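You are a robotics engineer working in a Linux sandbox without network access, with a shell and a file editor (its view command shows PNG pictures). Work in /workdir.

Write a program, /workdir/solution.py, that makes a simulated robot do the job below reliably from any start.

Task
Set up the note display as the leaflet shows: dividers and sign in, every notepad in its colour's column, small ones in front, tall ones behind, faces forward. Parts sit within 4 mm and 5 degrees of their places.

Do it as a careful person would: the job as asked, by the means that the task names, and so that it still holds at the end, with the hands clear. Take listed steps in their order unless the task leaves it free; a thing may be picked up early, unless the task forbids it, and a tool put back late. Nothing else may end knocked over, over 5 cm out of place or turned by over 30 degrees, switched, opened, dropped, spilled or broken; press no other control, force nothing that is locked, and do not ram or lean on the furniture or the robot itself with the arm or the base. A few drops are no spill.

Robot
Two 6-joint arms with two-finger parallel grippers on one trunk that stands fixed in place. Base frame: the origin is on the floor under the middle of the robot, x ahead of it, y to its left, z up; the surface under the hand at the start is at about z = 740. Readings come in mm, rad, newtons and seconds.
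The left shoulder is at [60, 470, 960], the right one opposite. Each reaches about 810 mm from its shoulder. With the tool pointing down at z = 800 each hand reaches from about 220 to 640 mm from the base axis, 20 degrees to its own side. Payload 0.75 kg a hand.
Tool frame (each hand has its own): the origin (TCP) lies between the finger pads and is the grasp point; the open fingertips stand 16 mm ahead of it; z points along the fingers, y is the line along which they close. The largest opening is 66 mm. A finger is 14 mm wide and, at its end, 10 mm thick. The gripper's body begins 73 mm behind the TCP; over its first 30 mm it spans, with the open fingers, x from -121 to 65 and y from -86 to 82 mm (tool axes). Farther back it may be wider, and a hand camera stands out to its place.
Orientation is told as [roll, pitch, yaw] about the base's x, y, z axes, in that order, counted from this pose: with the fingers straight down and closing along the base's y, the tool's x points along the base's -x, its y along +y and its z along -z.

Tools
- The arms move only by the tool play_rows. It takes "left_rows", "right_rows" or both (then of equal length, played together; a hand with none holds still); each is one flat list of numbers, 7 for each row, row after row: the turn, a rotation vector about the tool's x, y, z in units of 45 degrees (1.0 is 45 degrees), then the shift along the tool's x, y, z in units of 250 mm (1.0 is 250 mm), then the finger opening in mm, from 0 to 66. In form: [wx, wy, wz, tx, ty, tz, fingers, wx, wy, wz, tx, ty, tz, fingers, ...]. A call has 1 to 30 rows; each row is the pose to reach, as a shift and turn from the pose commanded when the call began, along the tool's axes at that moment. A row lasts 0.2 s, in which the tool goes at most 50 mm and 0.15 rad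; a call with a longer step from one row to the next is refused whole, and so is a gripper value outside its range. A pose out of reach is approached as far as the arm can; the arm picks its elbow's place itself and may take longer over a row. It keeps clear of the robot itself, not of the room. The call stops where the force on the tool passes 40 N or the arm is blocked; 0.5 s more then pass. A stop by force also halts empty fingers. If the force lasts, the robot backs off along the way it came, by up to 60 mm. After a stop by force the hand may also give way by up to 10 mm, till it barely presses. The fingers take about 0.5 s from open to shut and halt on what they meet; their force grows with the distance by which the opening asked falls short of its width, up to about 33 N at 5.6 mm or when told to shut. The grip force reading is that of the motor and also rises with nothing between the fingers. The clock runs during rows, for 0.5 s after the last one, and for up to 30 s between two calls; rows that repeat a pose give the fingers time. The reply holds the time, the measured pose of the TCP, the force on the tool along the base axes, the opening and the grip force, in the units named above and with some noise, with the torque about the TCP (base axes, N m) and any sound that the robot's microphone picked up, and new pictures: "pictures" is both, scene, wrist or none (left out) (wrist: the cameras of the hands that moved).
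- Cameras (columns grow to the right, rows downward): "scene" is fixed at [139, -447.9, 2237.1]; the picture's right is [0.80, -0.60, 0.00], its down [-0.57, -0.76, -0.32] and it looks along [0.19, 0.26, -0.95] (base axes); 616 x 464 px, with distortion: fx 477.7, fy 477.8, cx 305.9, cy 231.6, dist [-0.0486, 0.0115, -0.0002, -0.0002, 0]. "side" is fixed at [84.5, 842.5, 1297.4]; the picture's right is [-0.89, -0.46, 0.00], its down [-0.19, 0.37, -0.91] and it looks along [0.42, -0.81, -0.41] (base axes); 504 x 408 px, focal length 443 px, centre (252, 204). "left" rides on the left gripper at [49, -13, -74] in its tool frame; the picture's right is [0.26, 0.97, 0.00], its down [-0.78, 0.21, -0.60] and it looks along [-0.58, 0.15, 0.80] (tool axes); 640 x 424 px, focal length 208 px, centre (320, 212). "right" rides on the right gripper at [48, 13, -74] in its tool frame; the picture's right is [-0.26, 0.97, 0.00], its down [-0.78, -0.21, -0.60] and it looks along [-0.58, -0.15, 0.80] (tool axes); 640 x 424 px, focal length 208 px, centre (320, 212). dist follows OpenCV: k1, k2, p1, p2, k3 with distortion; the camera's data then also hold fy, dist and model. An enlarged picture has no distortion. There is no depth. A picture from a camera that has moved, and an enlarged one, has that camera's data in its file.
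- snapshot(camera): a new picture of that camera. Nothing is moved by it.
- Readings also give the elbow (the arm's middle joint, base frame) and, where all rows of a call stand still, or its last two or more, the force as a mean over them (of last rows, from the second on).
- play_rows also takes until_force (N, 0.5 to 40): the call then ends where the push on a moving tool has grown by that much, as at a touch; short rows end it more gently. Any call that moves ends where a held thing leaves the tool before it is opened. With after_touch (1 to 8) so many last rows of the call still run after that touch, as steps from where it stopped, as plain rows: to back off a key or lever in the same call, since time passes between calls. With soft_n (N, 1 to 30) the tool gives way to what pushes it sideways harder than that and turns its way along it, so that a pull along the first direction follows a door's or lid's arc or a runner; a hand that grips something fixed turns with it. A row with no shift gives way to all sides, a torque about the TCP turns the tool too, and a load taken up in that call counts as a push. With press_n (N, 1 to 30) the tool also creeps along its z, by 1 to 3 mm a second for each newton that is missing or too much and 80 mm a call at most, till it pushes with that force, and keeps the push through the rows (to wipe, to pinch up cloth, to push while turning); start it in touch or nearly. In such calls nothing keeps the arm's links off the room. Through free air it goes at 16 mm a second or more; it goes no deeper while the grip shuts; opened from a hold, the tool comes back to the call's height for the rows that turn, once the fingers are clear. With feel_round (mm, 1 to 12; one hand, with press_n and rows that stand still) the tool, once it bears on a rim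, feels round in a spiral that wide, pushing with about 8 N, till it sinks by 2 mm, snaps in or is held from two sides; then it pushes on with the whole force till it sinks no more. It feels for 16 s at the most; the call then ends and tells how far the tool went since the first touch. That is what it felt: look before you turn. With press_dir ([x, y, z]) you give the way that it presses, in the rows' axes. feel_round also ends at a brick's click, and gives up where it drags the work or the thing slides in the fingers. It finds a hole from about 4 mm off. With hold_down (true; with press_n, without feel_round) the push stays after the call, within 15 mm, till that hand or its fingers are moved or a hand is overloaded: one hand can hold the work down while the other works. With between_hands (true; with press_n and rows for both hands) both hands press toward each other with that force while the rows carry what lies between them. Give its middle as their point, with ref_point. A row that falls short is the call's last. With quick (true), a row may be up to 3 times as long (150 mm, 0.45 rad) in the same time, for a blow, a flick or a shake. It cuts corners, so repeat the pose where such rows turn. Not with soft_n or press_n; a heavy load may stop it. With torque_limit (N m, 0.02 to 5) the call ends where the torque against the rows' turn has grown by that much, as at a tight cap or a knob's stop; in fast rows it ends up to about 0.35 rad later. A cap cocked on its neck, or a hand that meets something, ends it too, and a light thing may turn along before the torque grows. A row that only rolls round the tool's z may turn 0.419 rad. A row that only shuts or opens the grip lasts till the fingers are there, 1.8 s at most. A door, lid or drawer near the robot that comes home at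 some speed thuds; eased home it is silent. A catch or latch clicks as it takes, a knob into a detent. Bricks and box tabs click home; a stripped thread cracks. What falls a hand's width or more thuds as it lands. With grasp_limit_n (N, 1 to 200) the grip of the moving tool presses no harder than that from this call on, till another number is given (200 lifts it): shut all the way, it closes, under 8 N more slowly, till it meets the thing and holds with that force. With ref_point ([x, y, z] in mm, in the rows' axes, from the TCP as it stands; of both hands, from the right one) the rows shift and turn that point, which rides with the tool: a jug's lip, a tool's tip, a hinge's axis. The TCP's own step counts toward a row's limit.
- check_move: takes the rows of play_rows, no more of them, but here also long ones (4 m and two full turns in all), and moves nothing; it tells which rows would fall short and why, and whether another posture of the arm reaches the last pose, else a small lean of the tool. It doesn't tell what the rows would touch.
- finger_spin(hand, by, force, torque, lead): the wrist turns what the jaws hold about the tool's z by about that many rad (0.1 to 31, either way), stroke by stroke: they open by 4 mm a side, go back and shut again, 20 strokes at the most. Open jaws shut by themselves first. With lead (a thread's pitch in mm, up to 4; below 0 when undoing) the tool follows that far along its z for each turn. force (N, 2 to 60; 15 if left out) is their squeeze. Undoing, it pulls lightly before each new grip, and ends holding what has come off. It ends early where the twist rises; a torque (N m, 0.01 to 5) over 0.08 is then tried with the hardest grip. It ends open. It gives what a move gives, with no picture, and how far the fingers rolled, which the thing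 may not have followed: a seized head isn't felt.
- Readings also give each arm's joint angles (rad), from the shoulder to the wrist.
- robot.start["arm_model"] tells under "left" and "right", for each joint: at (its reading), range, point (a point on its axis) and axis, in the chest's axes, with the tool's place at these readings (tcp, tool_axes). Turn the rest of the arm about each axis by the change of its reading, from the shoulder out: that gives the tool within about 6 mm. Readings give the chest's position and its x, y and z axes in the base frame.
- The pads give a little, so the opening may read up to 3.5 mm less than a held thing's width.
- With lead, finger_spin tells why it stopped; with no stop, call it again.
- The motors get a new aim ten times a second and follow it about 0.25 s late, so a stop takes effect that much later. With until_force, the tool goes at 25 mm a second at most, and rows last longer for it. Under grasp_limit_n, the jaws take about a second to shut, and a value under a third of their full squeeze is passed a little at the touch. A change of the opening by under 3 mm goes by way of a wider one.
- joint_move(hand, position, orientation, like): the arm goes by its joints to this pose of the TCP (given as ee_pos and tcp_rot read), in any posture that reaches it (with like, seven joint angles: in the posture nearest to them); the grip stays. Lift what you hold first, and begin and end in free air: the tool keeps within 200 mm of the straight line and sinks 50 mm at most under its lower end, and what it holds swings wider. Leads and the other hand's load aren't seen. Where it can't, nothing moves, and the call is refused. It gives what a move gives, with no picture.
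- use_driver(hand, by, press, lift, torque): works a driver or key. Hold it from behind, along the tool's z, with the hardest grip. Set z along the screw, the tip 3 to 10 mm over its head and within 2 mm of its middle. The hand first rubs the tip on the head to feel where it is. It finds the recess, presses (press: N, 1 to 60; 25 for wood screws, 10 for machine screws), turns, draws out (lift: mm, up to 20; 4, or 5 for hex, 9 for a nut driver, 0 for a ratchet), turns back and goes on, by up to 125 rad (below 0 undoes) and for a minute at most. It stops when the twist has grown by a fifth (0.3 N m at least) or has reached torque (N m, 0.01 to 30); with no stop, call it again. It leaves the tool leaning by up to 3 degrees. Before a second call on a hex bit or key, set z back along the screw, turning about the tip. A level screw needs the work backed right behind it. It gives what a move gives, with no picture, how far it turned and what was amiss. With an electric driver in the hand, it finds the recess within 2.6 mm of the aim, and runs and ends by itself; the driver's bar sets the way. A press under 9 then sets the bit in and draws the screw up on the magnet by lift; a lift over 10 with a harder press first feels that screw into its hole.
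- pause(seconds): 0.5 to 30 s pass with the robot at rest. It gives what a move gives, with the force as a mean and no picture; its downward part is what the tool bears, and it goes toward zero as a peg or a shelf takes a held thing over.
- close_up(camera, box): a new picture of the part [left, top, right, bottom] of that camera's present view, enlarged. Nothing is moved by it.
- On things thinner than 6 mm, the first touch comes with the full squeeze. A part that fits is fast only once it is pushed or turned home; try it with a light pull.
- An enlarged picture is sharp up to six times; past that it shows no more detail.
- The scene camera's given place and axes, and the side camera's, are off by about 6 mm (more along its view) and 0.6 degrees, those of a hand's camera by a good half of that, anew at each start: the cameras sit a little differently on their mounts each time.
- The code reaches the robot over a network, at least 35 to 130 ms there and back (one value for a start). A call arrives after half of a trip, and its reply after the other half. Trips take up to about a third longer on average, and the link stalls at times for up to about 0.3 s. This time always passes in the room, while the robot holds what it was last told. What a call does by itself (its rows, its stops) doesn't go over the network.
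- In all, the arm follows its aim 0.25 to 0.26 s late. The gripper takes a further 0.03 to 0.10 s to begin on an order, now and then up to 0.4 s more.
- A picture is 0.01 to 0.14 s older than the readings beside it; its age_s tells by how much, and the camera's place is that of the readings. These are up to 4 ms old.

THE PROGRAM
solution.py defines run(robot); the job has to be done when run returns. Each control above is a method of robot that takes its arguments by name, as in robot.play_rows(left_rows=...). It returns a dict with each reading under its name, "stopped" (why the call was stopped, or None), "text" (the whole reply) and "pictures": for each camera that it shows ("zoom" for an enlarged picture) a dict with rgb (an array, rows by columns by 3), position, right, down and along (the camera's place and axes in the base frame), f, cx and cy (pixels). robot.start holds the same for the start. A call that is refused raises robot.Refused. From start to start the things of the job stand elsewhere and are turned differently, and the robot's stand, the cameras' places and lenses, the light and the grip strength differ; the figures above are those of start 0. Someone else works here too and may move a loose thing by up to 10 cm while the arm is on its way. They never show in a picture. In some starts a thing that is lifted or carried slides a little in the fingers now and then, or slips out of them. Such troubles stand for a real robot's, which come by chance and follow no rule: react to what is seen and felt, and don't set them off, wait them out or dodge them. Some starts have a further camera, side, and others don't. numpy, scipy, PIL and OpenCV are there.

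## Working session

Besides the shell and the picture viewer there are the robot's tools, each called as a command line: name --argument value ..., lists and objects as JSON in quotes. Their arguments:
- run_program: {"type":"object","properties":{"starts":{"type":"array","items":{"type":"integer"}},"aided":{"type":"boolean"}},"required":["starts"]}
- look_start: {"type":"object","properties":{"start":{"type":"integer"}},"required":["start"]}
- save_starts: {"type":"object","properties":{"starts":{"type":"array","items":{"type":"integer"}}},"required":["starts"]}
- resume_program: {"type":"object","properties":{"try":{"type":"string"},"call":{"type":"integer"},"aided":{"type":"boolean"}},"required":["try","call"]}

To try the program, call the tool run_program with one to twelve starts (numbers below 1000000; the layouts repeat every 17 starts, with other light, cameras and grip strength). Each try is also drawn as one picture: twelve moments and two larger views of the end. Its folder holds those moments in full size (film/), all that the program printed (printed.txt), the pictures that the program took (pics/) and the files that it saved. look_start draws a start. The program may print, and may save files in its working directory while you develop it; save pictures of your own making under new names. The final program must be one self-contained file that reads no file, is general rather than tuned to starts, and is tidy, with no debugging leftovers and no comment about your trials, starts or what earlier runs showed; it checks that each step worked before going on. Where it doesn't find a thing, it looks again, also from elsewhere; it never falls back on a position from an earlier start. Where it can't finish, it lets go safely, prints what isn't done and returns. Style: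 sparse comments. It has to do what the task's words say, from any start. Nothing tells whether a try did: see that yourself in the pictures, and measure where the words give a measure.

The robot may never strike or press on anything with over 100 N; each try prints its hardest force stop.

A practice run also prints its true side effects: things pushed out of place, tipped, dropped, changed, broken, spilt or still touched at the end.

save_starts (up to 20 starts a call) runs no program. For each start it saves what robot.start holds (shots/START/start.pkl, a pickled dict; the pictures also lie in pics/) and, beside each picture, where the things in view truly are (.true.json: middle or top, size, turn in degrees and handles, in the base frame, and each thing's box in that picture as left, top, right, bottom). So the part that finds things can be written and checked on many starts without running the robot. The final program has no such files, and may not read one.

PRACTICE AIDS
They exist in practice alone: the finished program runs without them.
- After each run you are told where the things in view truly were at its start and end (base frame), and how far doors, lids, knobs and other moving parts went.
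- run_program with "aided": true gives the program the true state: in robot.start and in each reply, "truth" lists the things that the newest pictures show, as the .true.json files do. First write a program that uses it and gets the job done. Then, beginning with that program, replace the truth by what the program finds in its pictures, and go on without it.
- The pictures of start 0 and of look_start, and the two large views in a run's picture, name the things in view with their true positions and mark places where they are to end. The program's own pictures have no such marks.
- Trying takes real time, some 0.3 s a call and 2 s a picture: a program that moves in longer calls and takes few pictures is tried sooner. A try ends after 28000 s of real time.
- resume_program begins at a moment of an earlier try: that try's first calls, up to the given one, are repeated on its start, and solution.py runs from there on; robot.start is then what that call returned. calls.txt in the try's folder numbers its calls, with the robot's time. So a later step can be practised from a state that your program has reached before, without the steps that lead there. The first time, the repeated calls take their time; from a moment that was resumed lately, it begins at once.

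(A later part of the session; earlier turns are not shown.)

run_program --starts '[0,1,2,3,4,5,6,7,8,9,10,11]'

```text
start 0: the program ran to its end; ended at 4 s after 6 calls; force stops 0; side effects: none; picture: runs/007_start0/film.png
truly, at the start (base frame, mm): small bagged notepad middle [330.0, 160.0, 784.0], turned -90.0 degrees; small bagged notepad middle [370.0, 160.0, 784.0], turned -90.0 degrees; square bagged notepad middle [410.0, 160.0, 796.0], turned -90.0 degrees; square bagged notepad middle [450.0, 160.0, 796.0], turned -90.0 degrees; tall bagged notepad middle [490.0, 160.0, 812.0], turned -90.0 degrees; tall bagged notepad middle [530.0, 160.0, 812.0], turned -90.0 degrees; small bagged notepad middle [385.0, -340.0, 784.0], turned -90.0 degrees; small bagged notepad middle [425.0, -340.0, 784.0], turned -90.0 degrees; square bagged notepad middle [465.0, -340.0, 796.0], turned -90.0 degrees; square bagged notepad middle [505.0, -340.0, 796.0], turned -90.0 degrees; tall bagged notepad middle [545.0, -340.0, 812.0], turned -90.0 degrees; tall bagged notepad middle [585.0, -340.0, 812.0], turned -90.0 degrees; display divider middle [464.0, -468.0, 805.0], turned -89.0 degrees; display divider middle [464.0, -498.0, 805.0], turned -89.0 degrees; display divider middle [465.0, -528.0, 805.0], turned -89.0 degrees; header sign middle [480.0, 282.0, 788.0], turned -14.0 degrees
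truly, at the end (base frame, mm): small bagged notepad middle [330.0, 160.0, 784.0], turned -90.0 degrees; small bagged notepad middle [370.0, 160.0, 784.0], turned -90.0 degrees; square bagged notepad middle [410.0, 160.0, 796.0], turned -90.0 degrees; square bagged notepad middle [450.0, 160.0, 796.0], turned -90.0 degrees; tall bagged notepad middle [490.0, 160.0, 812.0], turned -90.0 degrees; tall bagged notepad middle [530.0, 160.0, 812.0], turned -90.0 degrees; small bagged notepad middle [385.0, -340.0, 784.0], turned -90.0 degrees; small bagged notepad middle [425.0, -340.0, 784.0], turned -90.0 degrees; square bagged notepad middle [465.0, -340.0, 796.0], turned -90.0 degrees; square bagged notepad middle [505.0, -340.0, 796.0], turned -90.0 degrees; tall bagged notepad middle [545.0, -340.0, 812.0], turned -90.0 degrees; tall bagged notepad middle [585.0, -340.0, 812.0], turned -90.0 degrees; display divider middle [464.0, -468.0, 805.0], turned -89.0 degrees; display divider middle [464.0, -498.0, 805.0], turned -89.0 degrees; display divider middle [465.0, -528.0, 805.0], turned -89.0 degrees; header sign middle [480.0, 282.0, 788.0], turned -14.0 degrees

start 1: the program ran to its end; ended at 4 s after 6 calls; force stops 0; side effects: none; picture: runs/007_start1/film.png
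truly, at the start (base frame, mm): small bagged notepad middle [313.0, 113.0, 784.0], turned -90.0 degrees; small bagged notepad middle [353.0, 113.0, 784.0], turned -90.0 degrees; square bagged notepad middle [393.0, 112.0, 796.0], turned -90.0 degrees; square bagged notepad middle [433.0, 112.0, 796.0], turned -90.0 degrees; tall bagged notepad middle [473.0, 112.0, 812.0], turned -90.0 degrees; tall bagged notepad middle [513.0, 112.0, 812.0], turned -90.0 degrees; small bagged notepad middle [357.0, -400.0, 784.0], turned -86.0 degrees; small bagged notepad middle [397.0, -397.0, 784.0], turned -86.0 degrees; square bagged notepad middle [437.0, -394.0, 796.0], turned -86.0 degrees; square bagged notepad middle [477.0, -391.0, 796.0], turned -86.0 degrees; tall bagged notepad middle [517.0, -388.0, 812.0], turned -86.0 degrees; tall bagged notepad middle [557.0, -385.0, 812.0], turned -86.0 degrees; display divider middle [414.0, -493.0, 805.0], turned -94.0 degrees; display divider middle [412.0, -523.0, 805.0], turned -94.0 degrees; display divider middle [409.0, -553.0, 805.0], turned -94.0 degrees; header sign middle [445.0, 240.0, 788.0], turned -3.0 degrees
truly, at the end (base frame, mm): small bagged notepad middle [313.0, 113.0, 784.0], turned -90.0 degrees; small bagged notepad middle [353.0, 113.0, 784.0], turned -90.0 degrees; square bagged notepad middle [393.0, 112.0, 796.0], turned -90.0 degrees; square bagged notepad middle [433.0, 112.0, 796.0], turned -90.0 degrees; tall bagged notepad middle [473.0, 112.0, 812.0], turned -90.0 degrees; tall bagged notepad middle [513.0, 112.0, 812.0], turned -90.0 degrees; small bagged notepad middle [357.0, -400.0, 784.0], turned -86.0 degrees; small bagged notepad middle [397.0, -397.0, 784.0], turned -86.0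 degrees; square bagged notepad middle [437.0, -394.0, 796.0], turned -86.0 degrees; square bagged notepad middle [477.0, -391.0, 796.0], turned -86.0 degrees; tall bagged notepad middle [517.0, -388.0, 812.0], turned -86.0 degrees; tall bagged notepad middle [557.0, -385.0, 812.0], turned -86.0 degrees; display divider middle [414.0, -493.0, 805.0], turned -94.0 degrees; display divider middle [412.0, -523.0, 805.0], turned -94.0 degrees; display divider middle [409.0, -553.0, 805.0], turned -94.0 degrees; header sign middle [445.0, 240.0, 788.0], turned -3.0 degrees

start 2: the program ran to its end; ended at 5 s after 6 calls; force stops 0; side effects: none; picture: runs/007_start2/film.png
truly, at the start (base frame, mm): small bagged notepad middle [374.0, 72.0, 784.0], turned -89.0 degrees; small bagged notepad middle [414.0, 73.0, 784.0], turned -89.0 degrees; square bagged notepad middle [454.0, 74.0, 796.0], turned -89.0 degrees; square bagged notepad middle [494.0, 75.0, 796.0], turned -89.0 degrees; tall bagged notepad middle [534.0, 76.0, 812.0], turned -89.0 degrees; tall bagged notepad middle [574.0, 77.0, 812.0], turned -89.0 degrees; small bagged notepad middle [382.0, -445.0, 784.0], turned -90.0 degrees; small bagged notepad middle [422.0, -445.0, 784.0], turned -90.0 degrees; square bagged notepad middle [462.0, -445.0, 796.0], turned -90.0 degrees; square bagged notepad middle [502.0, -445.0, 796.0], turned -90.0 degrees; tall bagged notepad middle [542.0, -444.0, 812.0], turned -90.0 degrees; tall bagged notepad middle [582.0, -444.0, 812.0], turned -90.0 degrees; display divider middle [348.0, -553.0, 805.0], turned -81.0 degrees; display divider middle [352.0, -582.0, 805.0], turned -81.0 degrees; display divider middle [357.0, -612.0,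 805.0], turned -81.0 degrees; header sign middle [464.0, 225.0, 788.0], turned -27.0 degrees
truly, at the end (base frame, mm): small bagged notepad middle [374.0, 72.0, 784.0], turned -89.0 degrees; small bagged notepad middle [414.0, 73.0, 784.0], turned -89.0 degrees; square bagged notepad middle [454.0, 74.0, 796.0], turned -89.0 degrees; square bagged notepad middle [494.0, 75.0, 796.0], turned -89.0 degrees; tall bagged notepad middle [534.0, 76.0, 812.0], turned -89.0 degrees; tall bagged notepad middle [574.0, 77.0, 812.0], turned -89.0 degrees; small bagged notepad middle [382.0, -445.0, 784.0], turned -90.0 degrees; small bagged notepad middle [422.0, -445.0, 784.0], turned -90.0 degrees; square bagged notepad middle [462.0, -445.0, 796.0], turned -90.0 degrees; square bagged notepad middle [502.0, -445.0, 796.0], turned -90.0 degrees; tall bagged notepad middle [542.0, -444.0, 812.0], turned -90.0 degrees; tall bagged notepad middle [582.0, -444.0, 812.0], turned -90.0 degrees; display divider middle [348.0, -553.0, 805.0], turned -81.0 degrees; display divider middle [352.0, -582.0, 805.0], turned -81.0 degrees; display divider middle [357.0, -612.0, 805.0], turned -81.0 degrees; header sign middle [464.0, 225.0, 788.0], turned -27.0 degrees

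start 3: the program ran to its end; ended at 4 s after 6 calls; force stops 0; side effects: none; picture: runs/007_start3/film.png
truly, at the start (base frame, mm): small bagged notepad middle [396.0, 186.0, 784.0], turned -96.0 degrees; small bagged notepad middle [436.0, 181.0, 784.0], turned -96.0 degrees; square bagged notepad middle [475.0, 177.0, 796.0], turned -96.0 degrees; square bagged notepad middle [515.0, 172.0, 796.0], turned -96.0 degrees; tall bagged notepad middle [555.0, 168.0, 812.0], turned -96.0 degrees; tall bagged notepad middle [595.0, 163.0, 812.0], turned -96.0 degrees; small bagged notepad middle [379.0, -353.0, 784.0], turned -90.0 degrees; small bagged notepad middle [419.0, -353.0, 784.0], turned -90.0 degrees; square bagged notepad middle [459.0, -353.0, 796.0], turned -90.0 degrees; square bagged notepad middle [499.0, -352.0, 796.0], turned -90.0 degrees; tall bagged notepad middle [539.0, -352.0, 812.0], turned -90.0 degrees; tall bagged notepad middle [579.0, -352.0, 812.0], turned -90.0 degrees; display divider middle [581.0, -489.0, 805.0], turned -125.0 degrees; display divider middle [564.0, -514.0, 805.0], turned -125.0 degrees; display divider middle [546.0, -538.0, 805.0], turned -125.0 degrees; header sign middle [490.0, 284.0, 788.0], turned -3.0 degrees
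truly, at the end (base frame, mm): small bagged notepad middle [396.0, 186.0, 784.0], turned -96.0 degrees; small bagged notepad middle [436.0, 181.0, 784.0], turned -96.0 degrees; square bagged notepad middle [475.0, 177.0, 796.0], turned -96.0 degrees; square bagged notepad middle [515.0, 172.0, 796.0], turned -96.0 degrees; tall bagged notepad middle [555.0, 168.0, 812.0], turned -96.0 degrees; tall bagged notepad middle [595.0, 163.0, 812.0], turned -96.0 degrees; small bagged notepad middle [379.0, -353.0, 784.0], turned -90.0 degrees; small bagged notepad middle [419.0, -353.0, 784.0], turned -90.0 degrees; square bagged notepad middle [459.0, -353.0, 796.0], turned -90.0 degrees; square bagged notepad middle [499.0, -352.0, 796.0], turned -90.0 degrees; tall bagged notepad middle [539.0, -352.0, 812.0], turned -90.0 degrees; tall bagged notepad middle [579.0, -352.0, 812.0], turned -90.0 degrees; display divider middle [581.0, -489.0, 805.0], turned -125.0 degrees; display divider middle [564.0, -514.0, 805.0], turned -125.0 degrees; display divider middle [546.0, -538.0, 805.0], turned -125.0 degrees; header sign middle [490.0, 284.0, 788.0], turned -3.0 degrees

start 4: the program ran to its end; ended at 3 s after 6 calls; force stops 0; side effects: none; picture: runs/007_start4/film.png
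truly, at the start (base frame, mm): small bagged notepad middle [313.0, 175.0, 784.0], turned -91.0 degrees; small bagged notepad middle [353.0, 174.0, 784.0], turned -91.0 degrees; square bagged notepad middle [393.0, 173.0, 796.0], turned -91.0 degrees; square bagged notepad middle [433.0, 172.0, 796.0], turned -91.0 degrees; tall bagged notepad middle [473.0, 171.0, 812.0], turned -91.0 degrees; tall bagged notepad middle [513.0, 170.0, 812.0], turned -91.0 degrees; small bagged notepad middle [314.0, -357.0, 784.0], turned -84.0 degrees; small bagged notepad middle [354.0, -353.0, 784.0], turned -84.0 degrees; square bagged notepad middle [394.0, -349.0, 796.0], turned -84.0 degrees; square bagged notepad middle [434.0, -345.0, 796.0], turned -84.0 degrees; tall bagged notepad middle [474.0, -341.0, 812.0], turned -84.0 degrees; tall bagged notepad middle [513.0, -336.0, 812.0], turned -84.0 degrees; display divider middle [469.0, -482.0, 805.0], turned -63.0 degrees; display divider middle [483.0, -509.0, 805.0], turned -63.0 degrees; display divider middle [497.0, -535.0, 805.0], turned -63.0 degrees; header sign middle [373.0, 290.0, 788.0], turned 2.0 degrees
truly, at the end (base frame, mm): small bagged notepad middle [313.0, 175.0, 784.0], turned -91.0 degrees; small bagged notepad middle [353.0, 174.0, 784.0], turned -91.0 degrees; square bagged notepad middle [393.0, 173.0, 796.0], turned -91.0 degrees; square bagged notepad middle [433.0, 172.0, 796.0], turned -91.0 degrees; tall bagged notepad middle [473.0, 171.0, 812.0], turned -91.0 degrees; tall bagged notepad middle [513.0, 170.0, 812.0], turned -91.0 degrees; small bagged notepad middle [314.0, -357.0, 784.0], turned -84.0 degrees; small bagged notepad middle [354.0, -353.0, 784.0], turned -84.0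 degrees; square bagged notepad middle [394.0, -349.0, 796.0], turned -84.0 degrees; square bagged notepad middle [434.0, -345.0, 796.0], turned -84.0 degrees; tall bagged notepad middle [474.0, -341.0, 812.0], turned -84.0 degrees; tall bagged notepad middle [513.0, -336.0, 812.0], turned -84.0 degrees; display divider middle [469.0, -482.0, 805.0], turned -63.0 degrees; display divider middle [483.0, -509.0, 805.0], turned -63.0 degrees; display divider middle [497.0, -535.0, 805.0], turned -63.0 degrees; header sign middle [373.0, 290.0, 788.0], turned 2.0 degrees

start 5: the program ran to its end; ended at 4 s after 6 calls; force stops 0; side effects: none; picture: runs/007_start5/film.png
truly, at the start (base frame, mm): small bagged notepad middle [279.0, 129.0, 784.0], turned -89.0 degrees; small bagged notepad middle [319.0, 130.0, 784.0], turned -89.0 degrees; square bagged notepad middle [359.0, 131.0, 796.0], turned -89.0 degrees; square bagged notepad middle [399.0, 131.0, 796.0], turned -89.0 degrees; tall bagged notepad middle [439.0, 132.0, 812.0], turned -89.0 degrees; tall bagged notepad middle [479.0, 132.0, 812.0], turned -89.0 degrees; small bagged notepad middle [299.0, -403.0, 784.0], turned -87.0 degrees; small bagged notepad middle [339.0, -401.0, 784.0], turned -87.0 degrees; square bagged notepad middle [378.0, -399.0, 796.0], turned -87.0 degrees; square bagged notepad middle [418.0, -397.0, 796.0], turned -87.0 degrees; tall bagged notepad middle [458.0, -396.0, 812.0], turned -87.0 degrees; tall bagged notepad middle [498.0, -394.0, 812.0], turned -87.0 degrees; display divider middle [446.0, -534.0, 805.0], turned -99.0 degrees; display divider middle [441.0, -564.0, 805.0], turned -99.0 degrees; display divider middle [437.0, -594.0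, 805.0], turned -99.0 degrees; header sign middle [378.0, 242.0, 788.0], turned 1.0 degrees
truly, at the end (base frame, mm): small bagged notepad middle [279.0, 129.0, 784.0], turned -89.0 degrees; small bagged notepad middle [319.0, 130.0, 784.0], turned -89.0 degrees; square bagged notepad middle [359.0, 131.0, 796.0], turned -89.0 degrees; square bagged notepad middle [399.0, 131.0, 796.0], turned -89.0 degrees; tall bagged notepad middle [439.0, 132.0, 812.0], turned -89.0 degrees; tall bagged notepad middle [479.0, 132.0, 812.0], turned -89.0 degrees; small bagged notepad middle [299.0, -403.0, 784.0], turned -87.0 degrees; small bagged notepad middle [339.0, -401.0, 784.0], turned -87.0 degrees; square bagged notepad middle [378.0, -399.0, 796.0], turned -87.0 degrees; square bagged notepad middle [418.0, -397.0, 796.0], turned -87.0 degrees; tall bagged notepad middle [458.0, -396.0, 812.0], turned -87.0 degrees; tall bagged notepad middle [498.0, -394.0, 812.0], turned -87.0 degrees; display divider middle [446.0, -534.0, 805.0], turned -99.0 degrees; display divider middle [441.0, -564.0, 805.0], turned -99.0 degrees; display divider middle [437.0, -594.0, 805.0], turned -99.0 degrees; header sign middle [378.0, 242.0, 788.0], turned 1.0 degrees

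start 6: the program ran to its end; ended at 3 s after 6 calls; force stops 0; side effects: none; picture: runs/007_start6/film.png
truly, at the start (base frame, mm): small bagged notepad middle [385.0, 159.0, 784.0], turned -85.0 degrees; small bagged notepad middle [425.0, 162.0, 784.0], turned -85.0 degrees; square bagged notepad middle [464.0, 166.0, 796.0], turned -85.0 degrees; square bagged notepad middle [504.0, 169.0, 796.0], turned -85.0 degrees; tall bagged notepad middle [544.0, 172.0, 812.0], turned -85.0 degrees; tall bagged notepad middle [584.0, 176.0, 812.0], turned -85.0 degrees; small bagged notepad middle [363.0, -338.0, 784.0], turned -89.0 degrees; small bagged notepad middle [403.0, -338.0, 784.0], turned -89.0 degrees; square bagged notepad middle [443.0, -337.0, 796.0], turned -89.0 degrees; square bagged notepad middle [483.0, -337.0, 796.0], turned -89.0 degrees; tall bagged notepad middle [523.0, -336.0, 812.0], turned -89.0 degrees; tall bagged notepad middle [563.0, -335.0, 812.0], turned -89.0 degrees; display divider middle [602.0, -476.0, 805.0], turned -101.0 degrees; display divider middle [597.0, -505.0, 805.0], turned -101.0 degrees; display divider middle [591.0, -535.0, 805.0], turned -101.0 degrees; header sign middle [511.0, 326.0, 788.0], turned 7.0 degrees
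truly, at the end (base frame, mm): small bagged notepad middle [385.0, 159.0, 784.0], turned -85.0 degrees; small bagged notepad middle [425.0, 162.0, 784.0], turned -85.0 degrees; square bagged notepad middle [464.0, 166.0, 796.0], turned -85.0 degrees; square bagged notepad middle [504.0, 169.0, 796.0], turned -85.0 degrees; tall bagged notepad middle [544.0, 172.0, 812.0], turned -85.0 degrees; tall bagged notepad middle [584.0, 176.0, 812.0], turned -85.0 degrees; small bagged notepad middle [363.0, -338.0, 784.0], turned -89.0 degrees; small bagged notepad middle [403.0, -338.0, 784.0], turned -89.0 degrees; square bagged notepad middle [443.0, -337.0, 796.0], turned -89.0 degrees; square bagged notepad middle [483.0, -337.0, 796.0], turned -89.0 degrees; tall bagged notepad middle [523.0, -336.0, 812.0], turned -89.0 degrees; tall bagged notepad middle [563.0, -335.0, 812.0], turned -89.0 degrees; display divider middle [602.0, -476.0, 805.0], turned -101.0 degrees; display divider middle [597.0, -505.0, 805.0], turned -101.0 degrees; display divider middle [591.0, -535.0, 805.0], turned -101.0 degrees; header sign middle [511.0, 326.0, 788.0], turned 7.0 degrees

start 7: the program ran to its end; ended at 3 s after 6 calls; force stops 0; side effects: none; picture: runs/007_start7/film.png
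truly, at the start (base frame, mm): small bagged notepad middle [306.0, 172.0, 784.0], turned -95.0 degrees; small bagged notepad middle [346.0, 169.0, 784.0], turned -95.0 degrees; square bagged notepad middle [386.0, 166.0, 796.0], turned -95.0 degrees; square bagged notepad middle [426.0, 163.0, 796.0], turned -95.0 degrees; tall bagged notepad middle [466.0, 159.0, 812.0], turned -95.0 degrees; tall bagged notepad middle [506.0, 156.0, 812.0], turned -95.0 degrees; small bagged notepad middle [370.0, -348.0, 784.0], turned -87.0 degrees; small bagged notepad middle [410.0, -346.0, 784.0], turned -87.0 degrees; square bagged notepad middle [449.0, -344.0, 796.0], turned -87.0 degrees; square bagged notepad middle [489.0, -342.0, 796.0], turned -87.0 degrees; tall bagged notepad middle [529.0, -341.0, 812.0], turned -87.0 degrees; tall bagged notepad middle [569.0, -339.0, 812.0], turned -87.0 degrees; display divider middle [385.0, -450.0, 805.0], turned -84.0 degrees; display divider middle [388.0, -479.0, 805.0], turned -84.0 degrees; display divider middle [391.0, -509.0, 805.0], turned -84.0 degrees; header sign middle [394.0, 318.0, 788.0], turned 12.0 degrees
truly, at the end (base frame, mm): small bagged notepad middle [306.0, 172.0, 784.0], turned -95.0 degrees; small bagged notepad middle [346.0, 169.0, 784.0], turned -95.0 degrees; square bagged notepad middle [386.0, 166.0, 796.0], turned -95.0 degrees; square bagged notepad middle [426.0, 163.0, 796.0], turned -95.0 degrees; tall bagged notepad middle [466.0, 159.0, 812.0], turned -95.0 degrees; tall bagged notepad middle [506.0, 156.0, 812.0], turned -95.0 degrees; small bagged notepad middle [370.0, -348.0, 784.0], turned -87.0 degrees; small bagged notepad middle [410.0, -346.0, 784.0], turned -87.0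 degrees; square bagged notepad middle [449.0, -344.0, 796.0], turned -87.0 degrees; square bagged notepad middle [489.0, -342.0, 796.0], turned -87.0 degrees; tall bagged notepad middle [529.0, -341.0, 812.0], turned -87.0 degrees; tall bagged notepad middle [569.0, -339.0, 812.0], turned -87.0 degrees; display divider middle [385.0, -450.0, 805.0], turned -84.0 degrees; display divider middle [388.0, -479.0, 805.0], turned -84.0 degrees; display divider middle [391.0, -509.0, 805.0], turned -84.0 degrees; header sign middle [394.0, 318.0, 788.0], turned 12.0 degrees

start 8: the program ran to its end; ended at 3 s after 6 calls; force stops 0; side effects: none; picture: runs/007_start8/film.png
truly, at the start (base frame, mm): small bagged notepad middle [349.0, 182.0, 784.0], turned -91.0 degrees; small bagged notepad middle [389.0, 181.0, 784.0], turned -91.0 degrees; square bagged notepad middle [429.0, 181.0, 796.0], turned -91.0 degrees; square bagged notepad middle [469.0, 181.0, 796.0], turned -91.0 degrees; tall bagged notepad middle [509.0, 180.0, 812.0], turned -91.0 degrees; tall bagged notepad middle [549.0, 180.0, 812.0], turned -91.0 degrees; small bagged notepad middle [405.0, -335.0, 784.0], turned -94.0 degrees; small bagged notepad middle [445.0, -338.0, 784.0], turned -94.0 degrees; square bagged notepad middle [485.0, -341.0, 796.0], turned -94.0 degrees; square bagged notepad middle [525.0, -344.0, 796.0], turned -94.0 degrees; tall bagged notepad middle [565.0, -347.0, 812.0], turned -94.0 degrees; tall bagged notepad middle [605.0, -350.0, 812.0], turned -94.0 degrees; display divider middle [522.0, -451.0, 805.0], turned -86.0 degrees; display divider middle [524.0, -481.0, 805.0], turned -86.0 degrees; display divider middle [526.0, -511.0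, 805.0], turned -86.0 degrees; header sign middle [478.0, 323.0, 788.0], turned 4.0 degrees
truly, at the end (base frame, mm): small bagged notepad middle [349.0, 182.0, 784.0], turned -91.0 degrees; small bagged notepad middle [389.0, 181.0, 784.0], turned -91.0 degrees; square bagged notepad middle [429.0, 181.0, 796.0], turned -91.0 degrees; square bagged notepad middle [469.0, 181.0, 796.0], turned -91.0 degrees; tall bagged notepad middle [509.0, 180.0, 812.0], turned -91.0 degrees; tall bagged notepad middle [549.0, 180.0, 812.0], turned -91.0 degrees; small bagged notepad middle [405.0, -335.0, 784.0], turned -94.0 degrees; small bagged notepad middle [445.0, -338.0, 784.0], turned -94.0 degrees; square bagged notepad middle [485.0, -341.0, 796.0], turned -94.0 degrees; square bagged notepad middle [525.0, -344.0, 796.0], turned -94.0 degrees; tall bagged notepad middle [565.0, -347.0, 812.0], turned -94.0 degrees; tall bagged notepad middle [605.0, -350.0, 812.0], turned -94.0 degrees; display divider middle [522.0, -451.0, 805.0], turned -86.0 degrees; display divider middle [524.0, -481.0, 805.0], turned -86.0 degrees; display divider middle [526.0, -511.0, 805.0], turned -86.0 degrees; header sign middle [478.0, 323.0, 788.0], turned 4.0 degrees

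start 9: the program ran to its end; ended at 4 s after 6 calls; force stops 0; side effects: none; picture: runs/007_start9/film.png
truly, at the start (base frame, mm): small bagged notepad middle [343.0, 175.0, 784.0], turned -88.0 degrees; small bagged notepad middle [383.0, 176.0, 784.0], turned -88.0 degrees; square bagged notepad middle [423.0, 178.0, 796.0], turned -88.0 degrees; square bagged notepad middle [463.0, 179.0, 796.0], turned -88.0 degrees; tall bagged notepad middle [503.0, 181.0, 812.0], turned -88.0 degrees; tall bagged notepad middle [543.0, 182.0, 812.0], turned -88.0 degrees; small bagged notepad middle [388.0, -347.0, 784.0], turned -88.0 degrees; small bagged notepad middle [428.0, -346.0, 784.0], turned -88.0 degrees; square bagged notepad middle [468.0, -344.0, 796.0], turned -88.0 degrees; square bagged notepad middle [507.0, -342.0, 796.0], turned -88.0 degrees; tall bagged notepad middle [547.0, -341.0, 812.0], turned -88.0 degrees; tall bagged notepad middle [587.0, -339.0, 812.0], turned -88.0 degrees; display divider middle [555.0, -446.0, 805.0], turned -78.0 degrees; display divider middle [562.0, -475.0, 805.0], turned -78.0 degrees; display divider middle [568.0, -504.0, 805.0], turned -78.0 degrees; header sign middle [465.0, 317.0, 788.0], turned 10.0 degrees
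truly, at the end (base frame, mm): small bagged notepad middle [343.0, 175.0, 784.0], turned -88.0 degrees; small bagged notepad middle [383.0, 176.0, 784.0], turned -88.0 degrees; square bagged notepad middle [423.0, 178.0, 796.0], turned -88.0 degrees; square bagged notepad middle [463.0, 179.0, 796.0], turned -88.0 degrees; tall bagged notepad middle [503.0, 181.0, 812.0], turned -88.0 degrees; tall bagged notepad middle [543.0, 182.0, 812.0], turned -88.0 degrees; small bagged notepad middle [388.0, -347.0, 784.0], turned -88.0 degrees; small bagged notepad middle [428.0, -346.0, 784.0], turned -88.0 degrees; square bagged notepad middle [468.0, -344.0, 796.0], turned -88.0 degrees; square bagged notepad middle [507.0, -342.0, 796.0], turned -88.0 degrees; tall bagged notepad middle [547.0, -341.0, 812.0], turned -88.0 degrees; tall bagged notepad middle [587.0, -339.0, 812.0], turned -88.0 degrees; display divider middle [555.0, -446.0, 805.0], turned -78.0 degrees; display divider middle [562.0, -475.0, 805.0], turned -78.0 degrees; display divider middle [568.0, -504.0, 805.0], turned -78.0 degrees; header sign middle [465.0, 317.0, 788.0], turned 10.0 degrees

start 10: the program ran to its end; ended at 4 s after 6 calls; force stops 0; side effects: none; picture: runs/007_start10/film.png
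truly, at the start (base frame, mm): small bagged notepad middle [316.0, 106.0, 784.0], turned -90.0 degrees; small bagged notepad middle [356.0, 106.0, 784.0], turned -90.0 degrees; square bagged notepad middle [396.0, 106.0, 796.0], turned -90.0 degrees; square bagged notepad middle [436.0, 107.0, 796.0], turned -90.0 degrees; tall bagged notepad middle [476.0, 107.0, 812.0], turned -90.0 degrees; tall bagged notepad middle [516.0, 107.0, 812.0], turned -90.0 degrees; small bagged notepad middle [318.0, -391.0, 784.0], turned -95.0 degrees; small bagged notepad middle [358.0, -394.0, 784.0], turned -95.0 degrees; square bagged notepad middle [398.0, -397.0, 796.0], turned -95.0 degrees; square bagged notepad middle [438.0, -401.0, 796.0], turned -95.0 degrees; tall bagged notepad middle [478.0, -404.0, 812.0], turned -95.0 degrees; tall bagged notepad middle [518.0, -407.0, 812.0], turned -95.0 degrees; display divider middle [354.0, -514.0, 805.0], turned -88.0 degrees; display divider middle [355.0, -544.0, 805.0], turned -88.0 degrees; display divider middle [356.0, -574.0, 805.0], turned -88.0 degrees; header sign middle [435.0, 268.0, 788.0], turned -4.0 degrees
truly, at the end (base frame, mm): small bagged notepad middle [316.0, 106.0, 784.0], turned -90.0 degrees; small bagged notepad middle [356.0, 106.0, 784.0], turned -90.0 degrees; square bagged notepad middle [396.0, 106.0, 796.0], turned -90.0 degrees; square bagged notepad middle [436.0, 107.0, 796.0], turned -90.0 degrees; tall bagged notepad middle [476.0, 107.0, 812.0], turned -90.0 degrees; tall bagged notepad middle [516.0, 107.0, 812.0], turned -90.0 degrees; small bagged notepad middle [318.0, -391.0, 784.0], turned -95.0 degrees; small bagged notepad middle [358.0, -394.0, 784.0], turned -95.0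 degrees; square bagged notepad middle [398.0, -397.0, 796.0], turned -95.0 degrees; square bagged notepad middle [438.0, -401.0, 796.0], turned -95.0 degrees; tall bagged notepad middle [478.0, -404.0, 812.0], turned -95.0 degrees; tall bagged notepad middle [518.0, -407.0, 812.0], turned -95.0 degrees; display divider middle [354.0, -514.0, 805.0], turned -88.0 degrees; display divider middle [355.0, -544.0, 805.0], turned -88.0 degrees; display divider middle [356.0, -574.0, 805.0], turned -88.0 degrees; header sign middle [435.0, 268.0, 788.0], turned -4.0 degrees

start 11: the program ran to its end; ended at 3 s after 6 calls; force stops 0; side effects: none; picture: runs/007_start11/film.png
truly, at the start (base frame, mm): small bagged notepad middle [361.0, 154.0, 784.0], turned -86.0 degrees; small bagged notepad middle [401.0, 156.0, 784.0], turned -86.0 degrees; square bagged notepad middle [441.0, 159.0, 796.0], turned -86.0 degrees; square bagged notepad middle [481.0, 161.0, 796.0], turned -86.0 degrees; tall bagged notepad middle [521.0, 164.0, 812.0], turned -86.0 degrees; tall bagged notepad middle [561.0, 166.0, 812.0], turned -86.0 degrees; small bagged notepad middle [403.0, -346.0, 784.0], turned -87.0 degrees; small bagged notepad middle [443.0, -344.0, 784.0], turned -87.0 degrees; square bagged notepad middle [483.0, -343.0, 796.0], turned -87.0 degrees; square bagged notepad middle [523.0, -341.0, 796.0], turned -87.0 degrees; tall bagged notepad middle [563.0, -339.0, 812.0], turned -87.0 degrees; tall bagged notepad middle [603.0, -337.0, 812.0], turned -87.0 degrees; display divider middle [435.0, -478.0, 805.0], turned -127.0 degrees; display divider middle [417.0, -502.0, 805.0], turned -127.0 degrees; display divider middle [398.0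, -526.0, 805.0], turned -127.0 degrees; header sign middle [499.0, 274.0, 788.0], turned 2.0 degrees
truly, at the end (base frame, mm): small bagged notepad middle [361.0, 154.0, 784.0], turned -86.0 degrees; small bagged notepad middle [401.0, 156.0, 784.0], turned -86.0 degrees; square bagged notepad middle [441.0, 159.0, 796.0], turned -86.0 degrees; square bagged notepad middle [481.0, 161.0, 796.0], turned -86.0 degrees; tall bagged notepad middle [521.0, 164.0, 812.0], turned -86.0 degrees; tall bagged notepad middle [561.0, 166.0, 812.0], turned -86.0 degrees; small bagged notepad middle [403.0, -346.0, 784.0], turned -87.0 degrees; small bagged notepad middle [443.0, -344.0, 784.0], turned -87.0 degrees; square bagged notepad middle [483.0, -343.0, 796.0], turned -87.0 degrees; square bagged notepad middle [523.0, -341.0, 796.0], turned -87.0 degrees; tall bagged notepad middle [563.0, -339.0, 812.0], turned -87.0 degrees; tall bagged notepad middle [603.0, -337.0, 812.0], turned -87.0 degrees; display divider middle [435.0, -478.0, 805.0], turned -127.0 degrees; display divider middle [417.0, -502.0, 805.0], turned -127.0 degrees; display divider middle [398.0, -526.0, 805.0], turned -127.0 degrees; header sign middle [499.0, 274.0, 788.0], turned 2.0 degrees
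```

run_program --starts '[12,13,14,15,16,17,18,19]'

```text
start 12: the program ran to its end; ended at 4 s after 6 calls; force stops 0; side effects: none; picture: runs/008_start12/film.png
truly, at the start (base frame, mm): small bagged notepad middle [341.0, 117.0, 784.0], turned -91.0 degrees; small bagged notepad middle [381.0, 116.0, 784.0], turned -91.0 degrees; square bagged notepad middle [421.0, 115.0, 796.0], turned -91.0 degrees; square bagged notepad middle [461.0, 114.0, 796.0], turned -91.0 degrees; tall bagged notepad middle [501.0, 113.0, 812.0], turned -91.0 degrees; tall bagged notepad middle [540.0, 113.0, 812.0], turned -91.0 degrees; small bagged notepad middle [421.0, -398.0, 784.0], turned -89.0 degrees; small bagged notepad middle [461.0, -397.0, 784.0], turned -89.0 degrees; square bagged notepad middle [501.0, -396.0, 796.0], turned -89.0 degrees; square bagged notepad middle [541.0, -395.0, 796.0], turned -89.0 degrees; tall bagged notepad middle [581.0, -394.0, 812.0], turned -89.0 degrees; tall bagged notepad middle [621.0, -393.0, 812.0], turned -89.0 degrees; display divider middle [393.0, -492.0, 805.0], turned -94.0 degrees; display divider middle [391.0, -522.0, 805.0], turned -94.0 degrees; display divider middle [389.0, -552.0, 805.0], turned -94.0 degrees; header sign middle [404.0, 251.0, 788.0], turned 0.0 degrees
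truly, at the end (base frame, mm): small bagged notepad middle [341.0, 117.0, 784.0], turned -91.0 degrees; small bagged notepad middle [381.0, 116.0, 784.0], turned -91.0 degrees; square bagged notepad middle [421.0, 115.0, 796.0], turned -91.0 degrees; square bagged notepad middle [461.0, 114.0, 796.0], turned -91.0 degrees; tall bagged notepad middle [501.0, 113.0, 812.0], turned -91.0 degrees; tall bagged notepad middle [540.0, 113.0, 812.0], turned -91.0 degrees; small bagged notepad middle [421.0, -398.0, 784.0], turned -89.0 degrees; small bagged notepad middle [461.0, -397.0, 784.0], turned -89.0 degrees; square bagged notepad middle [501.0, -396.0, 796.0], turned -89.0 degrees; square bagged notepad middle [541.0, -395.0, 796.0], turned -89.0 degrees; tall bagged notepad middle [581.0, -394.0, 812.0], turned -89.0 degrees; tall bagged notepad middle [621.0, -393.0, 812.0], turned -89.0 degrees; display divider middle [393.0, -492.0, 805.0], turned -94.0 degrees; display divider middle [391.0, -522.0, 805.0], turned -94.0 degrees; display divider middle [389.0, -552.0, 805.0], turned -94.0 degrees; header sign middle [404.0, 251.0, 788.0], turned 0.0 degrees

start 13: the program ran to its end; ended at 4 s after 6 calls; force stops 0; side effects: none; picture: runs/008_start13/film.png
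truly, at the start (base frame, mm): small bagged notepad middle [313.0, 121.0, 784.0], turned -93.0 degrees; small bagged notepad middle [353.0, 119.0, 784.0], turned -93.0 degrees; square bagged notepad middle [393.0, 117.0, 796.0], turned -93.0 degrees; square bagged notepad middle [433.0, 115.0, 796.0], turned -93.0 degrees; tall bagged notepad middle [473.0, 113.0, 812.0], turned -93.0 degrees; tall bagged notepad middle [513.0, 111.0, 812.0], turned -93.0 degrees; small bagged notepad middle [348.0, -392.0, 784.0], turned -93.0 degrees; small bagged notepad middle [388.0, -394.0, 784.0], turned -93.0 degrees; square bagged notepad middle [428.0, -396.0, 796.0], turned -93.0 degrees; square bagged notepad middle [468.0, -398.0, 796.0], turned -93.0 degrees; tall bagged notepad middle [508.0, -401.0, 812.0], turned -93.0 degrees; tall bagged notepad middle [548.0, -403.0, 812.0], turned -93.0 degrees; display divider middle [487.0, -497.0, 805.0], turned -87.0 degrees; display divider middle [489.0, -527.0, 805.0], turned -87.0 degrees; display divider middle [490.0, -557.0, 805.0], turned -87.0 degrees; header sign middle [487.0, 251.0, 788.0], turned 11.0 degrees
truly, at the end (base frame, mm): small bagged notepad middle [313.0, 121.0, 784.0], turned -93.0 degrees; small bagged notepad middle [353.0, 119.0, 784.0], turned -93.0 degrees; square bagged notepad middle [393.0, 117.0, 796.0], turned -93.0 degrees; square bagged notepad middle [433.0, 115.0, 796.0], turned -93.0 degrees; tall bagged notepad middle [473.0, 113.0, 812.0], turned -93.0 degrees; tall bagged notepad middle [513.0, 111.0, 812.0], turned -93.0 degrees; small bagged notepad middle [348.0, -392.0, 784.0], turned -93.0 degrees; small bagged notepad middle [388.0, -394.0, 784.0], turned -93.0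 degrees; square bagged notepad middle [428.0, -396.0, 796.0], turned -93.0 degrees; square bagged notepad middle [468.0, -398.0, 796.0], turned -93.0 degrees; tall bagged notepad middle [508.0, -401.0, 812.0], turned -93.0 degrees; tall bagged notepad middle [548.0, -403.0, 812.0], turned -93.0 degrees; display divider middle [487.0, -497.0, 805.0], turned -87.0 degrees; display divider middle [489.0, -527.0, 805.0], turned -87.0 degrees; display divider middle [490.0, -557.0, 805.0], turned -87.0 degrees; header sign middle [487.0, 251.0, 788.0], turned 11.0 degrees

start 14: the program ran to its end; ended at 3 s after 6 calls; force stops 0; side effects: none; picture: runs/008_start14/film.png
truly, at the start (base frame, mm): small bagged notepad middle [412.0, 181.0, 784.0], turned -92.0 degrees; small bagged notepad middle [452.0, 180.0, 784.0], turned -92.0 degrees; square bagged notepad middle [492.0, 178.0, 796.0], turned -92.0 degrees; square bagged notepad middle [532.0, 176.0, 796.0], turned -92.0 degrees; tall bagged notepad middle [572.0, 174.0, 812.0], turned -92.0 degrees; tall bagged notepad middle [612.0, 173.0, 812.0], turned -92.0 degrees; small bagged notepad middle [368.0, -335.0, 784.0], turned -91.0 degrees; small bagged notepad middle [408.0, -335.0, 784.0], turned -91.0 degrees; square bagged notepad middle [448.0, -336.0, 796.0], turned -91.0 degrees; square bagged notepad middle [488.0, -337.0, 796.0], turned -91.0 degrees; tall bagged notepad middle [528.0, -337.0, 812.0], turned -91.0 degrees; tall bagged notepad middle [568.0, -338.0, 812.0], turned -91.0 degrees; display divider middle [535.0, -432.0, 805.0], turned -91.0 degrees; display divider middle [534.0, -462.0, 805.0], turned -91.0 degrees; display divider middle [533.0,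 -492.0, 805.0], turned -91.0 degrees; header sign middle [487.0, 278.0, 788.0], turned -1.0 degrees
truly, at the end (base frame, mm): small bagged notepad middle [412.0, 181.0, 784.0], turned -92.0 degrees; small bagged notepad middle [452.0, 180.0, 784.0], turned -92.0 degrees; square bagged notepad middle [492.0, 178.0, 796.0], turned -92.0 degrees; square bagged notepad middle [532.0, 176.0, 796.0], turned -92.0 degrees; tall bagged notepad middle [572.0, 174.0, 812.0], turned -92.0 degrees; tall bagged notepad middle [612.0, 173.0, 812.0], turned -92.0 degrees; small bagged notepad middle [368.0, -335.0, 784.0], turned -91.0 degrees; small bagged notepad middle [408.0, -335.0, 784.0], turned -91.0 degrees; square bagged notepad middle [448.0, -336.0, 796.0], turned -91.0 degrees; square bagged notepad middle [488.0, -337.0, 796.0], turned -91.0 degrees; tall bagged notepad middle [528.0, -337.0, 812.0], turned -91.0 degrees; tall bagged notepad middle [568.0, -338.0, 812.0], turned -91.0 degrees; display divider middle [535.0, -432.0, 805.0], turned -91.0 degrees; display divider middle [534.0, -462.0, 805.0], turned -91.0 degrees; display divider middle [533.0, -492.0, 805.0], turned -91.0 degrees; header sign middle [487.0, 278.0, 788.0], turned -1.0 degrees

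start 15: the program ran to its end; ended at 4 s after 6 calls; force stops 0; side effects: none; picture: runs/008_start15/film.png
truly, at the start (base frame, mm): small bagged notepad middle [356.0, 165.0, 784.0], turned -91.0 degrees; small bagged notepad middle [396.0, 164.0, 784.0], turned -91.0 degrees; square bagged notepad middle [436.0, 163.0, 796.0], turned -91.0 degrees; square bagged notepad middle [476.0, 162.0, 796.0], turned -91.0 degrees; tall bagged notepad middle [516.0, 161.0, 812.0], turned -91.0 degrees; tall bagged notepad middle [556.0, 160.0, 812.0], turned -91.0 degrees; small bagged notepad middle [401.0, -357.0, 784.0], turned -88.0 degrees; small bagged notepad middle [441.0, -356.0, 784.0], turned -88.0 degrees; square bagged notepad middle [481.0, -355.0, 796.0], turned -88.0 degrees; square bagged notepad middle [521.0, -353.0, 796.0], turned -88.0 degrees; tall bagged notepad middle [561.0, -352.0, 812.0], turned -88.0 degrees; tall bagged notepad middle [601.0, -351.0, 812.0], turned -88.0 degrees; display divider middle [514.0, -454.0, 805.0], turned -78.0 degrees; display divider middle [520.0, -483.0, 805.0], turned -78.0 degrees; display divider middle [527.0, -512.0, 805.0], turned -78.0 degrees; header sign middle [534.0, 322.0, 788.0], turned 3.0 degrees
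truly, at the end (base frame, mm): small bagged notepad middle [356.0, 165.0, 784.0], turned -91.0 degrees; small bagged notepad middle [396.0, 164.0, 784.0], turned -91.0 degrees; square bagged notepad middle [436.0, 163.0, 796.0], turned -91.0 degrees; square bagged notepad middle [476.0, 162.0, 796.0], turned -91.0 degrees; tall bagged notepad middle [516.0, 161.0, 812.0], turned -91.0 degrees; tall bagged notepad middle [556.0, 160.0, 812.0], turned -91.0 degrees; small bagged notepad middle [401.0, -357.0, 784.0], turned -88.0 degrees; small bagged notepad middle [441.0, -356.0, 784.0], turned -88.0 degrees; square bagged notepad middle [481.0, -355.0, 796.0], turned -88.0 degrees; square bagged notepad middle [521.0, -353.0, 796.0], turned -88.0 degrees; tall bagged notepad middle [561.0, -352.0, 812.0], turned -88.0 degrees; tall bagged notepad middle [601.0, -351.0, 812.0], turned -88.0 degrees; display divider middle [514.0, -454.0, 805.0], turned -78.0 degrees; display divider middle [520.0, -483.0, 805.0], turned -78.0 degrees; display divider middle [527.0, -512.0, 805.0], turned -78.0 degrees; header sign middle [534.0, 322.0, 788.0], turned 3.0 degrees

start 16: the program ran to its end; ended at 4 s after 6 calls; force stops 0; side effects: none; picture: runs/008_start16/film.png
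truly, at the start (base frame, mm): small bagged notepad middle [375.0, 177.0, 784.0], turned -89.0 degrees; small bagged notepad middle [415.0, 178.0, 784.0], turned -89.0 degrees; square bagged notepad middle [455.0, 179.0, 796.0], turned -89.0 degrees; square bagged notepad middle [495.0, 179.0, 796.0], turned -89.0 degrees; tall bagged notepad middle [535.0, 180.0, 812.0], turned -89.0 degrees; tall bagged notepad middle [575.0, 181.0, 812.0], turned -89.0 degrees; small bagged notepad middle [368.0, -356.0, 784.0], turned -86.0 degrees; small bagged notepad middle [408.0, -353.0, 784.0], turned -86.0 degrees; square bagged notepad middle [448.0, -350.0, 796.0], turned -86.0 degrees; square bagged notepad middle [487.0, -347.0, 796.0], turned -86.0 degrees; tall bagged notepad middle [527.0, -344.0, 812.0], turned -86.0 degrees; tall bagged notepad middle [567.0, -342.0, 812.0], turned -86.0 degrees; display divider middle [612.0, -496.0, 805.0], turned -128.0 degrees; display divider middle [594.0, -520.0, 805.0], turned -128.0 degrees; display divider middle [576.0, -544.0, 805.0], turned -128.0 degrees; header sign middle [504.0, 328.0, 788.0], turned 9.0 degrees
truly, at the end (base frame, mm): small bagged notepad middle [375.0, 177.0, 784.0], turned -89.0 degrees; small bagged notepad middle [415.0, 178.0, 784.0], turned -89.0 degrees; square bagged notepad middle [455.0, 179.0, 796.0], turned -89.0 degrees; square bagged notepad middle [495.0, 179.0, 796.0], turned -89.0 degrees; tall bagged notepad middle [535.0, 180.0, 812.0], turned -89.0 degrees; tall bagged notepad middle [575.0, 181.0, 812.0], turned -89.0 degrees; small bagged notepad middle [368.0, -356.0, 784.0], turned -86.0 degrees; small bagged notepad middle [408.0, -353.0, 784.0], turned -86.0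 degrees; square bagged notepad middle [448.0, -350.0, 796.0], turned -86.0 degrees; square bagged notepad middle [487.0, -347.0, 796.0], turned -86.0 degrees; tall bagged notepad middle [527.0, -344.0, 812.0], turned -86.0 degrees; tall bagged notepad middle [567.0, -342.0, 812.0], turned -86.0 degrees; display divider middle [612.0, -496.0, 805.0], turned -128.0 degrees; display divider middle [594.0, -520.0, 805.0], turned -128.0 degrees; display divider middle [576.0, -544.0, 805.0], turned -128.0 degrees; header sign middle [504.0, 328.0, 788.0], turned 9.0 degrees

start 17: the program ran to its end; ended at 3 s after 6 calls; force stops 0; side effects: none; picture: runs/008_start17/film.png
truly, at the start (base frame, mm): small bagged notepad middle [330.0, 160.0, 784.0], turned -90.0 degrees; small bagged notepad middle [370.0, 160.0, 784.0], turned -90.0 degrees; square bagged notepad middle [410.0, 160.0, 796.0], turned -90.0 degrees; square bagged notepad middle [450.0, 160.0, 796.0], turned -90.0 degrees; tall bagged notepad middle [490.0, 160.0, 812.0], turned -90.0 degrees; tall bagged notepad middle [530.0, 160.0, 812.0], turned -90.0 degrees; small bagged notepad middle [385.0, -340.0, 784.0], turned -90.0 degrees; small bagged notepad middle [425.0, -340.0, 784.0], turned -90.0 degrees; square bagged notepad middle [465.0, -340.0, 796.0], turned -90.0 degrees; square bagged notepad middle [505.0, -340.0, 796.0], turned -90.0 degrees; tall bagged notepad middle [545.0, -340.0, 812.0], turned -90.0 degrees; tall bagged notepad middle [585.0, -340.0, 812.0], turned -90.0 degrees; display divider middle [464.0, -468.0, 805.0], turned -89.0 degrees; display divider middle [464.0, -498.0, 805.0], turned -89.0 degrees; display divider middle [465.0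, -528.0, 805.0], turned -89.0 degrees; header sign middle [480.0, 282.0, 788.0], turned -14.0 degrees
truly, at the end (base frame, mm): small bagged notepad middle [330.0, 160.0, 784.0], turned -90.0 degrees; small bagged notepad middle [370.0, 160.0, 784.0], turned -90.0 degrees; square bagged notepad middle [410.0, 160.0, 796.0], turned -90.0 degrees; square bagged notepad middle [450.0, 160.0, 796.0], turned -90.0 degrees; tall bagged notepad middle [490.0, 160.0, 812.0], turned -90.0 degrees; tall bagged notepad middle [530.0, 160.0, 812.0], turned -90.0 degrees; small bagged notepad middle [385.0, -340.0, 784.0], turned -90.0 degrees; small bagged notepad middle [425.0, -340.0, 784.0], turned -90.0 degrees; square bagged notepad middle [465.0, -340.0, 796.0], turned -90.0 degrees; square bagged notepad middle [505.0, -340.0, 796.0], turned -90.0 degrees; tall bagged notepad middle [545.0, -340.0, 812.0], turned -90.0 degrees; tall bagged notepad middle [585.0, -340.0, 812.0], turned -90.0 degrees; display divider middle [464.0, -468.0, 805.0], turned -89.0 degrees; display divider middle [464.0, -498.0, 805.0], turned -89.0 degrees; display divider middle [465.0, -528.0, 805.0], turned -89.0 degrees; header sign middle [480.0, 282.0, 788.0], turned -14.0 degrees

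start 18: the program ran to its end; ended at 4 s after 6 calls; force stops 0; side effects: none; picture: runs/008_start18/film.png
truly, at the start (base frame, mm): small bagged notepad middle [313.0, 113.0, 784.0], turned -90.0 degrees; small bagged notepad middle [353.0, 113.0, 784.0], turned -90.0 degrees; square bagged notepad middle [393.0, 112.0, 796.0], turned -90.0 degrees; square bagged notepad middle [433.0, 112.0, 796.0], turned -90.0 degrees; tall bagged notepad middle [473.0, 112.0, 812.0], turned -90.0 degrees; tall bagged notepad middle [513.0, 112.0, 812.0], turned -90.0 degrees; small bagged notepad middle [357.0, -400.0, 784.0], turned -86.0 degrees; small bagged notepad middle [397.0, -397.0, 784.0], turned -86.0 degrees; square bagged notepad middle [437.0, -394.0, 796.0], turned -86.0 degrees; square bagged notepad middle [477.0, -391.0, 796.0], turned -86.0 degrees; tall bagged notepad middle [517.0, -388.0, 812.0], turned -86.0 degrees; tall bagged notepad middle [557.0, -385.0, 812.0], turned -86.0 degrees; display divider middle [414.0, -493.0, 805.0], turned -94.0 degrees; display divider middle [412.0, -523.0, 805.0], turned -94.0 degrees; display divider middle [409.0, -553.0, 805.0], turned -94.0 degrees; header sign middle [445.0, 240.0, 788.0], turned -3.0 degrees
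truly, at the end (base frame, mm): small bagged notepad middle [313.0, 113.0, 784.0], turned -90.0 degrees; small bagged notepad middle [353.0, 113.0, 784.0], turned -90.0 degrees; square bagged notepad middle [393.0, 112.0, 796.0], turned -90.0 degrees; square bagged notepad middle [433.0, 112.0, 796.0], turned -90.0 degrees; tall bagged notepad middle [473.0, 112.0, 812.0], turned -90.0 degrees; tall bagged notepad middle [513.0, 112.0, 812.0], turned -90.0 degrees; small bagged notepad middle [357.0, -400.0, 784.0], turned -86.0 degrees; small bagged notepad middle [397.0, -397.0, 784.0], turned -86.0 degrees; square bagged notepad middle [437.0, -394.0, 796.0], turned -86.0 degrees; square bagged notepad middle [477.0, -391.0, 796.0], turned -86.0 degrees; tall bagged notepad middle [517.0, -388.0, 812.0], turned -86.0 degrees; tall bagged notepad middle [557.0, -385.0, 812.0], turned -86.0 degrees; display divider middle [414.0, -493.0, 805.0], turned -94.0 degrees; display divider middle [412.0, -523.0, 805.0], turned -94.0 degrees; display divider middle [409.0, -553.0, 805.0], turned -94.0 degrees; header sign middle [445.0, 240.0, 788.0], turned -3.0 degrees

start 19: the program ran to its end; ended at 4 s after 6 calls; force stops 0; side effects: none; picture: runs/008_start19/film.png
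truly, at the start (base frame, mm): small bagged notepad middle [374.0, 72.0, 784.0], turned -89.0 degrees; small bagged notepad middle [414.0, 73.0, 784.0], turned -89.0 degrees; square bagged notepad middle [454.0, 74.0, 796.0], turned -89.0 degrees; square bagged notepad middle [494.0, 75.0, 796.0], turned -89.0 degrees; tall bagged notepad middle [534.0, 76.0, 812.0], turned -89.0 degrees; tall bagged notepad middle [574.0, 77.0, 812.0], turned -89.0 degrees; small bagged notepad middle [382.0, -445.0, 784.0], turned -90.0 degrees; small bagged notepad middle [422.0, -445.0, 784.0], turned -90.0 degrees; square bagged notepad middle [462.0, -445.0, 796.0], turned -90.0 degrees; square bagged notepad middle [502.0, -445.0, 796.0], turned -90.0 degrees; tall bagged notepad middle [542.0, -444.0, 812.0], turned -90.0 degrees; tall bagged notepad middle [582.0, -444.0, 812.0], turned -90.0 degrees; display divider middle [348.0, -553.0, 805.0], turned -81.0 degrees; display divider middle [352.0, -582.0, 805.0], turned -81.0 degrees; display divider middle [357.0, -612.0, 805.0], turned -81.0 degrees; header sign middle [464.0, 225.0, 788.0], turned -27.0 degrees
truly, at the end (base frame, mm): small bagged notepad middle [374.0, 72.0, 784.0], turned -89.0 degrees; small bagged notepad middle [414.0, 73.0, 784.0], turned -89.0 degrees; square bagged notepad middle [454.0, 74.0, 796.0], turned -89.0 degrees; square bagged notepad middle [494.0, 75.0, 796.0], turned -89.0 degrees; tall bagged notepad middle [534.0, 76.0, 812.0], turned -89.0 degrees; tall bagged notepad middle [574.0, 77.0, 812.0], turned -89.0 degrees; small bagged notepad middle [382.0, -445.0, 784.0], turned -90.0 degrees; small bagged notepad middle [422.0, -445.0, 784.0], turned -90.0 degrees; square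 bagged notepad middle [462.0, -445.0, 796.0], turned -90.0 degrees; square bagged notepad middle [502.0, -445.0, 796.0], turned -90.0 degrees; tall bagged notepad middle [542.0, -444.0, 812.0], turned -90.0 degrees; tall bagged notepad middle [582.0, -444.0, 812.0], turned -90.0 degrees; display divider middle [348.0, -553.0, 805.0], turned -81.0 degrees; display divider middle [352.0, -582.0, 805.0], turned -81.0 degrees; display divider middle [357.0, -612.0, 805.0], turned -81.0 degrees; header sign middle [464.0, 225.0, 788.0], turned -27.0 degrees
```

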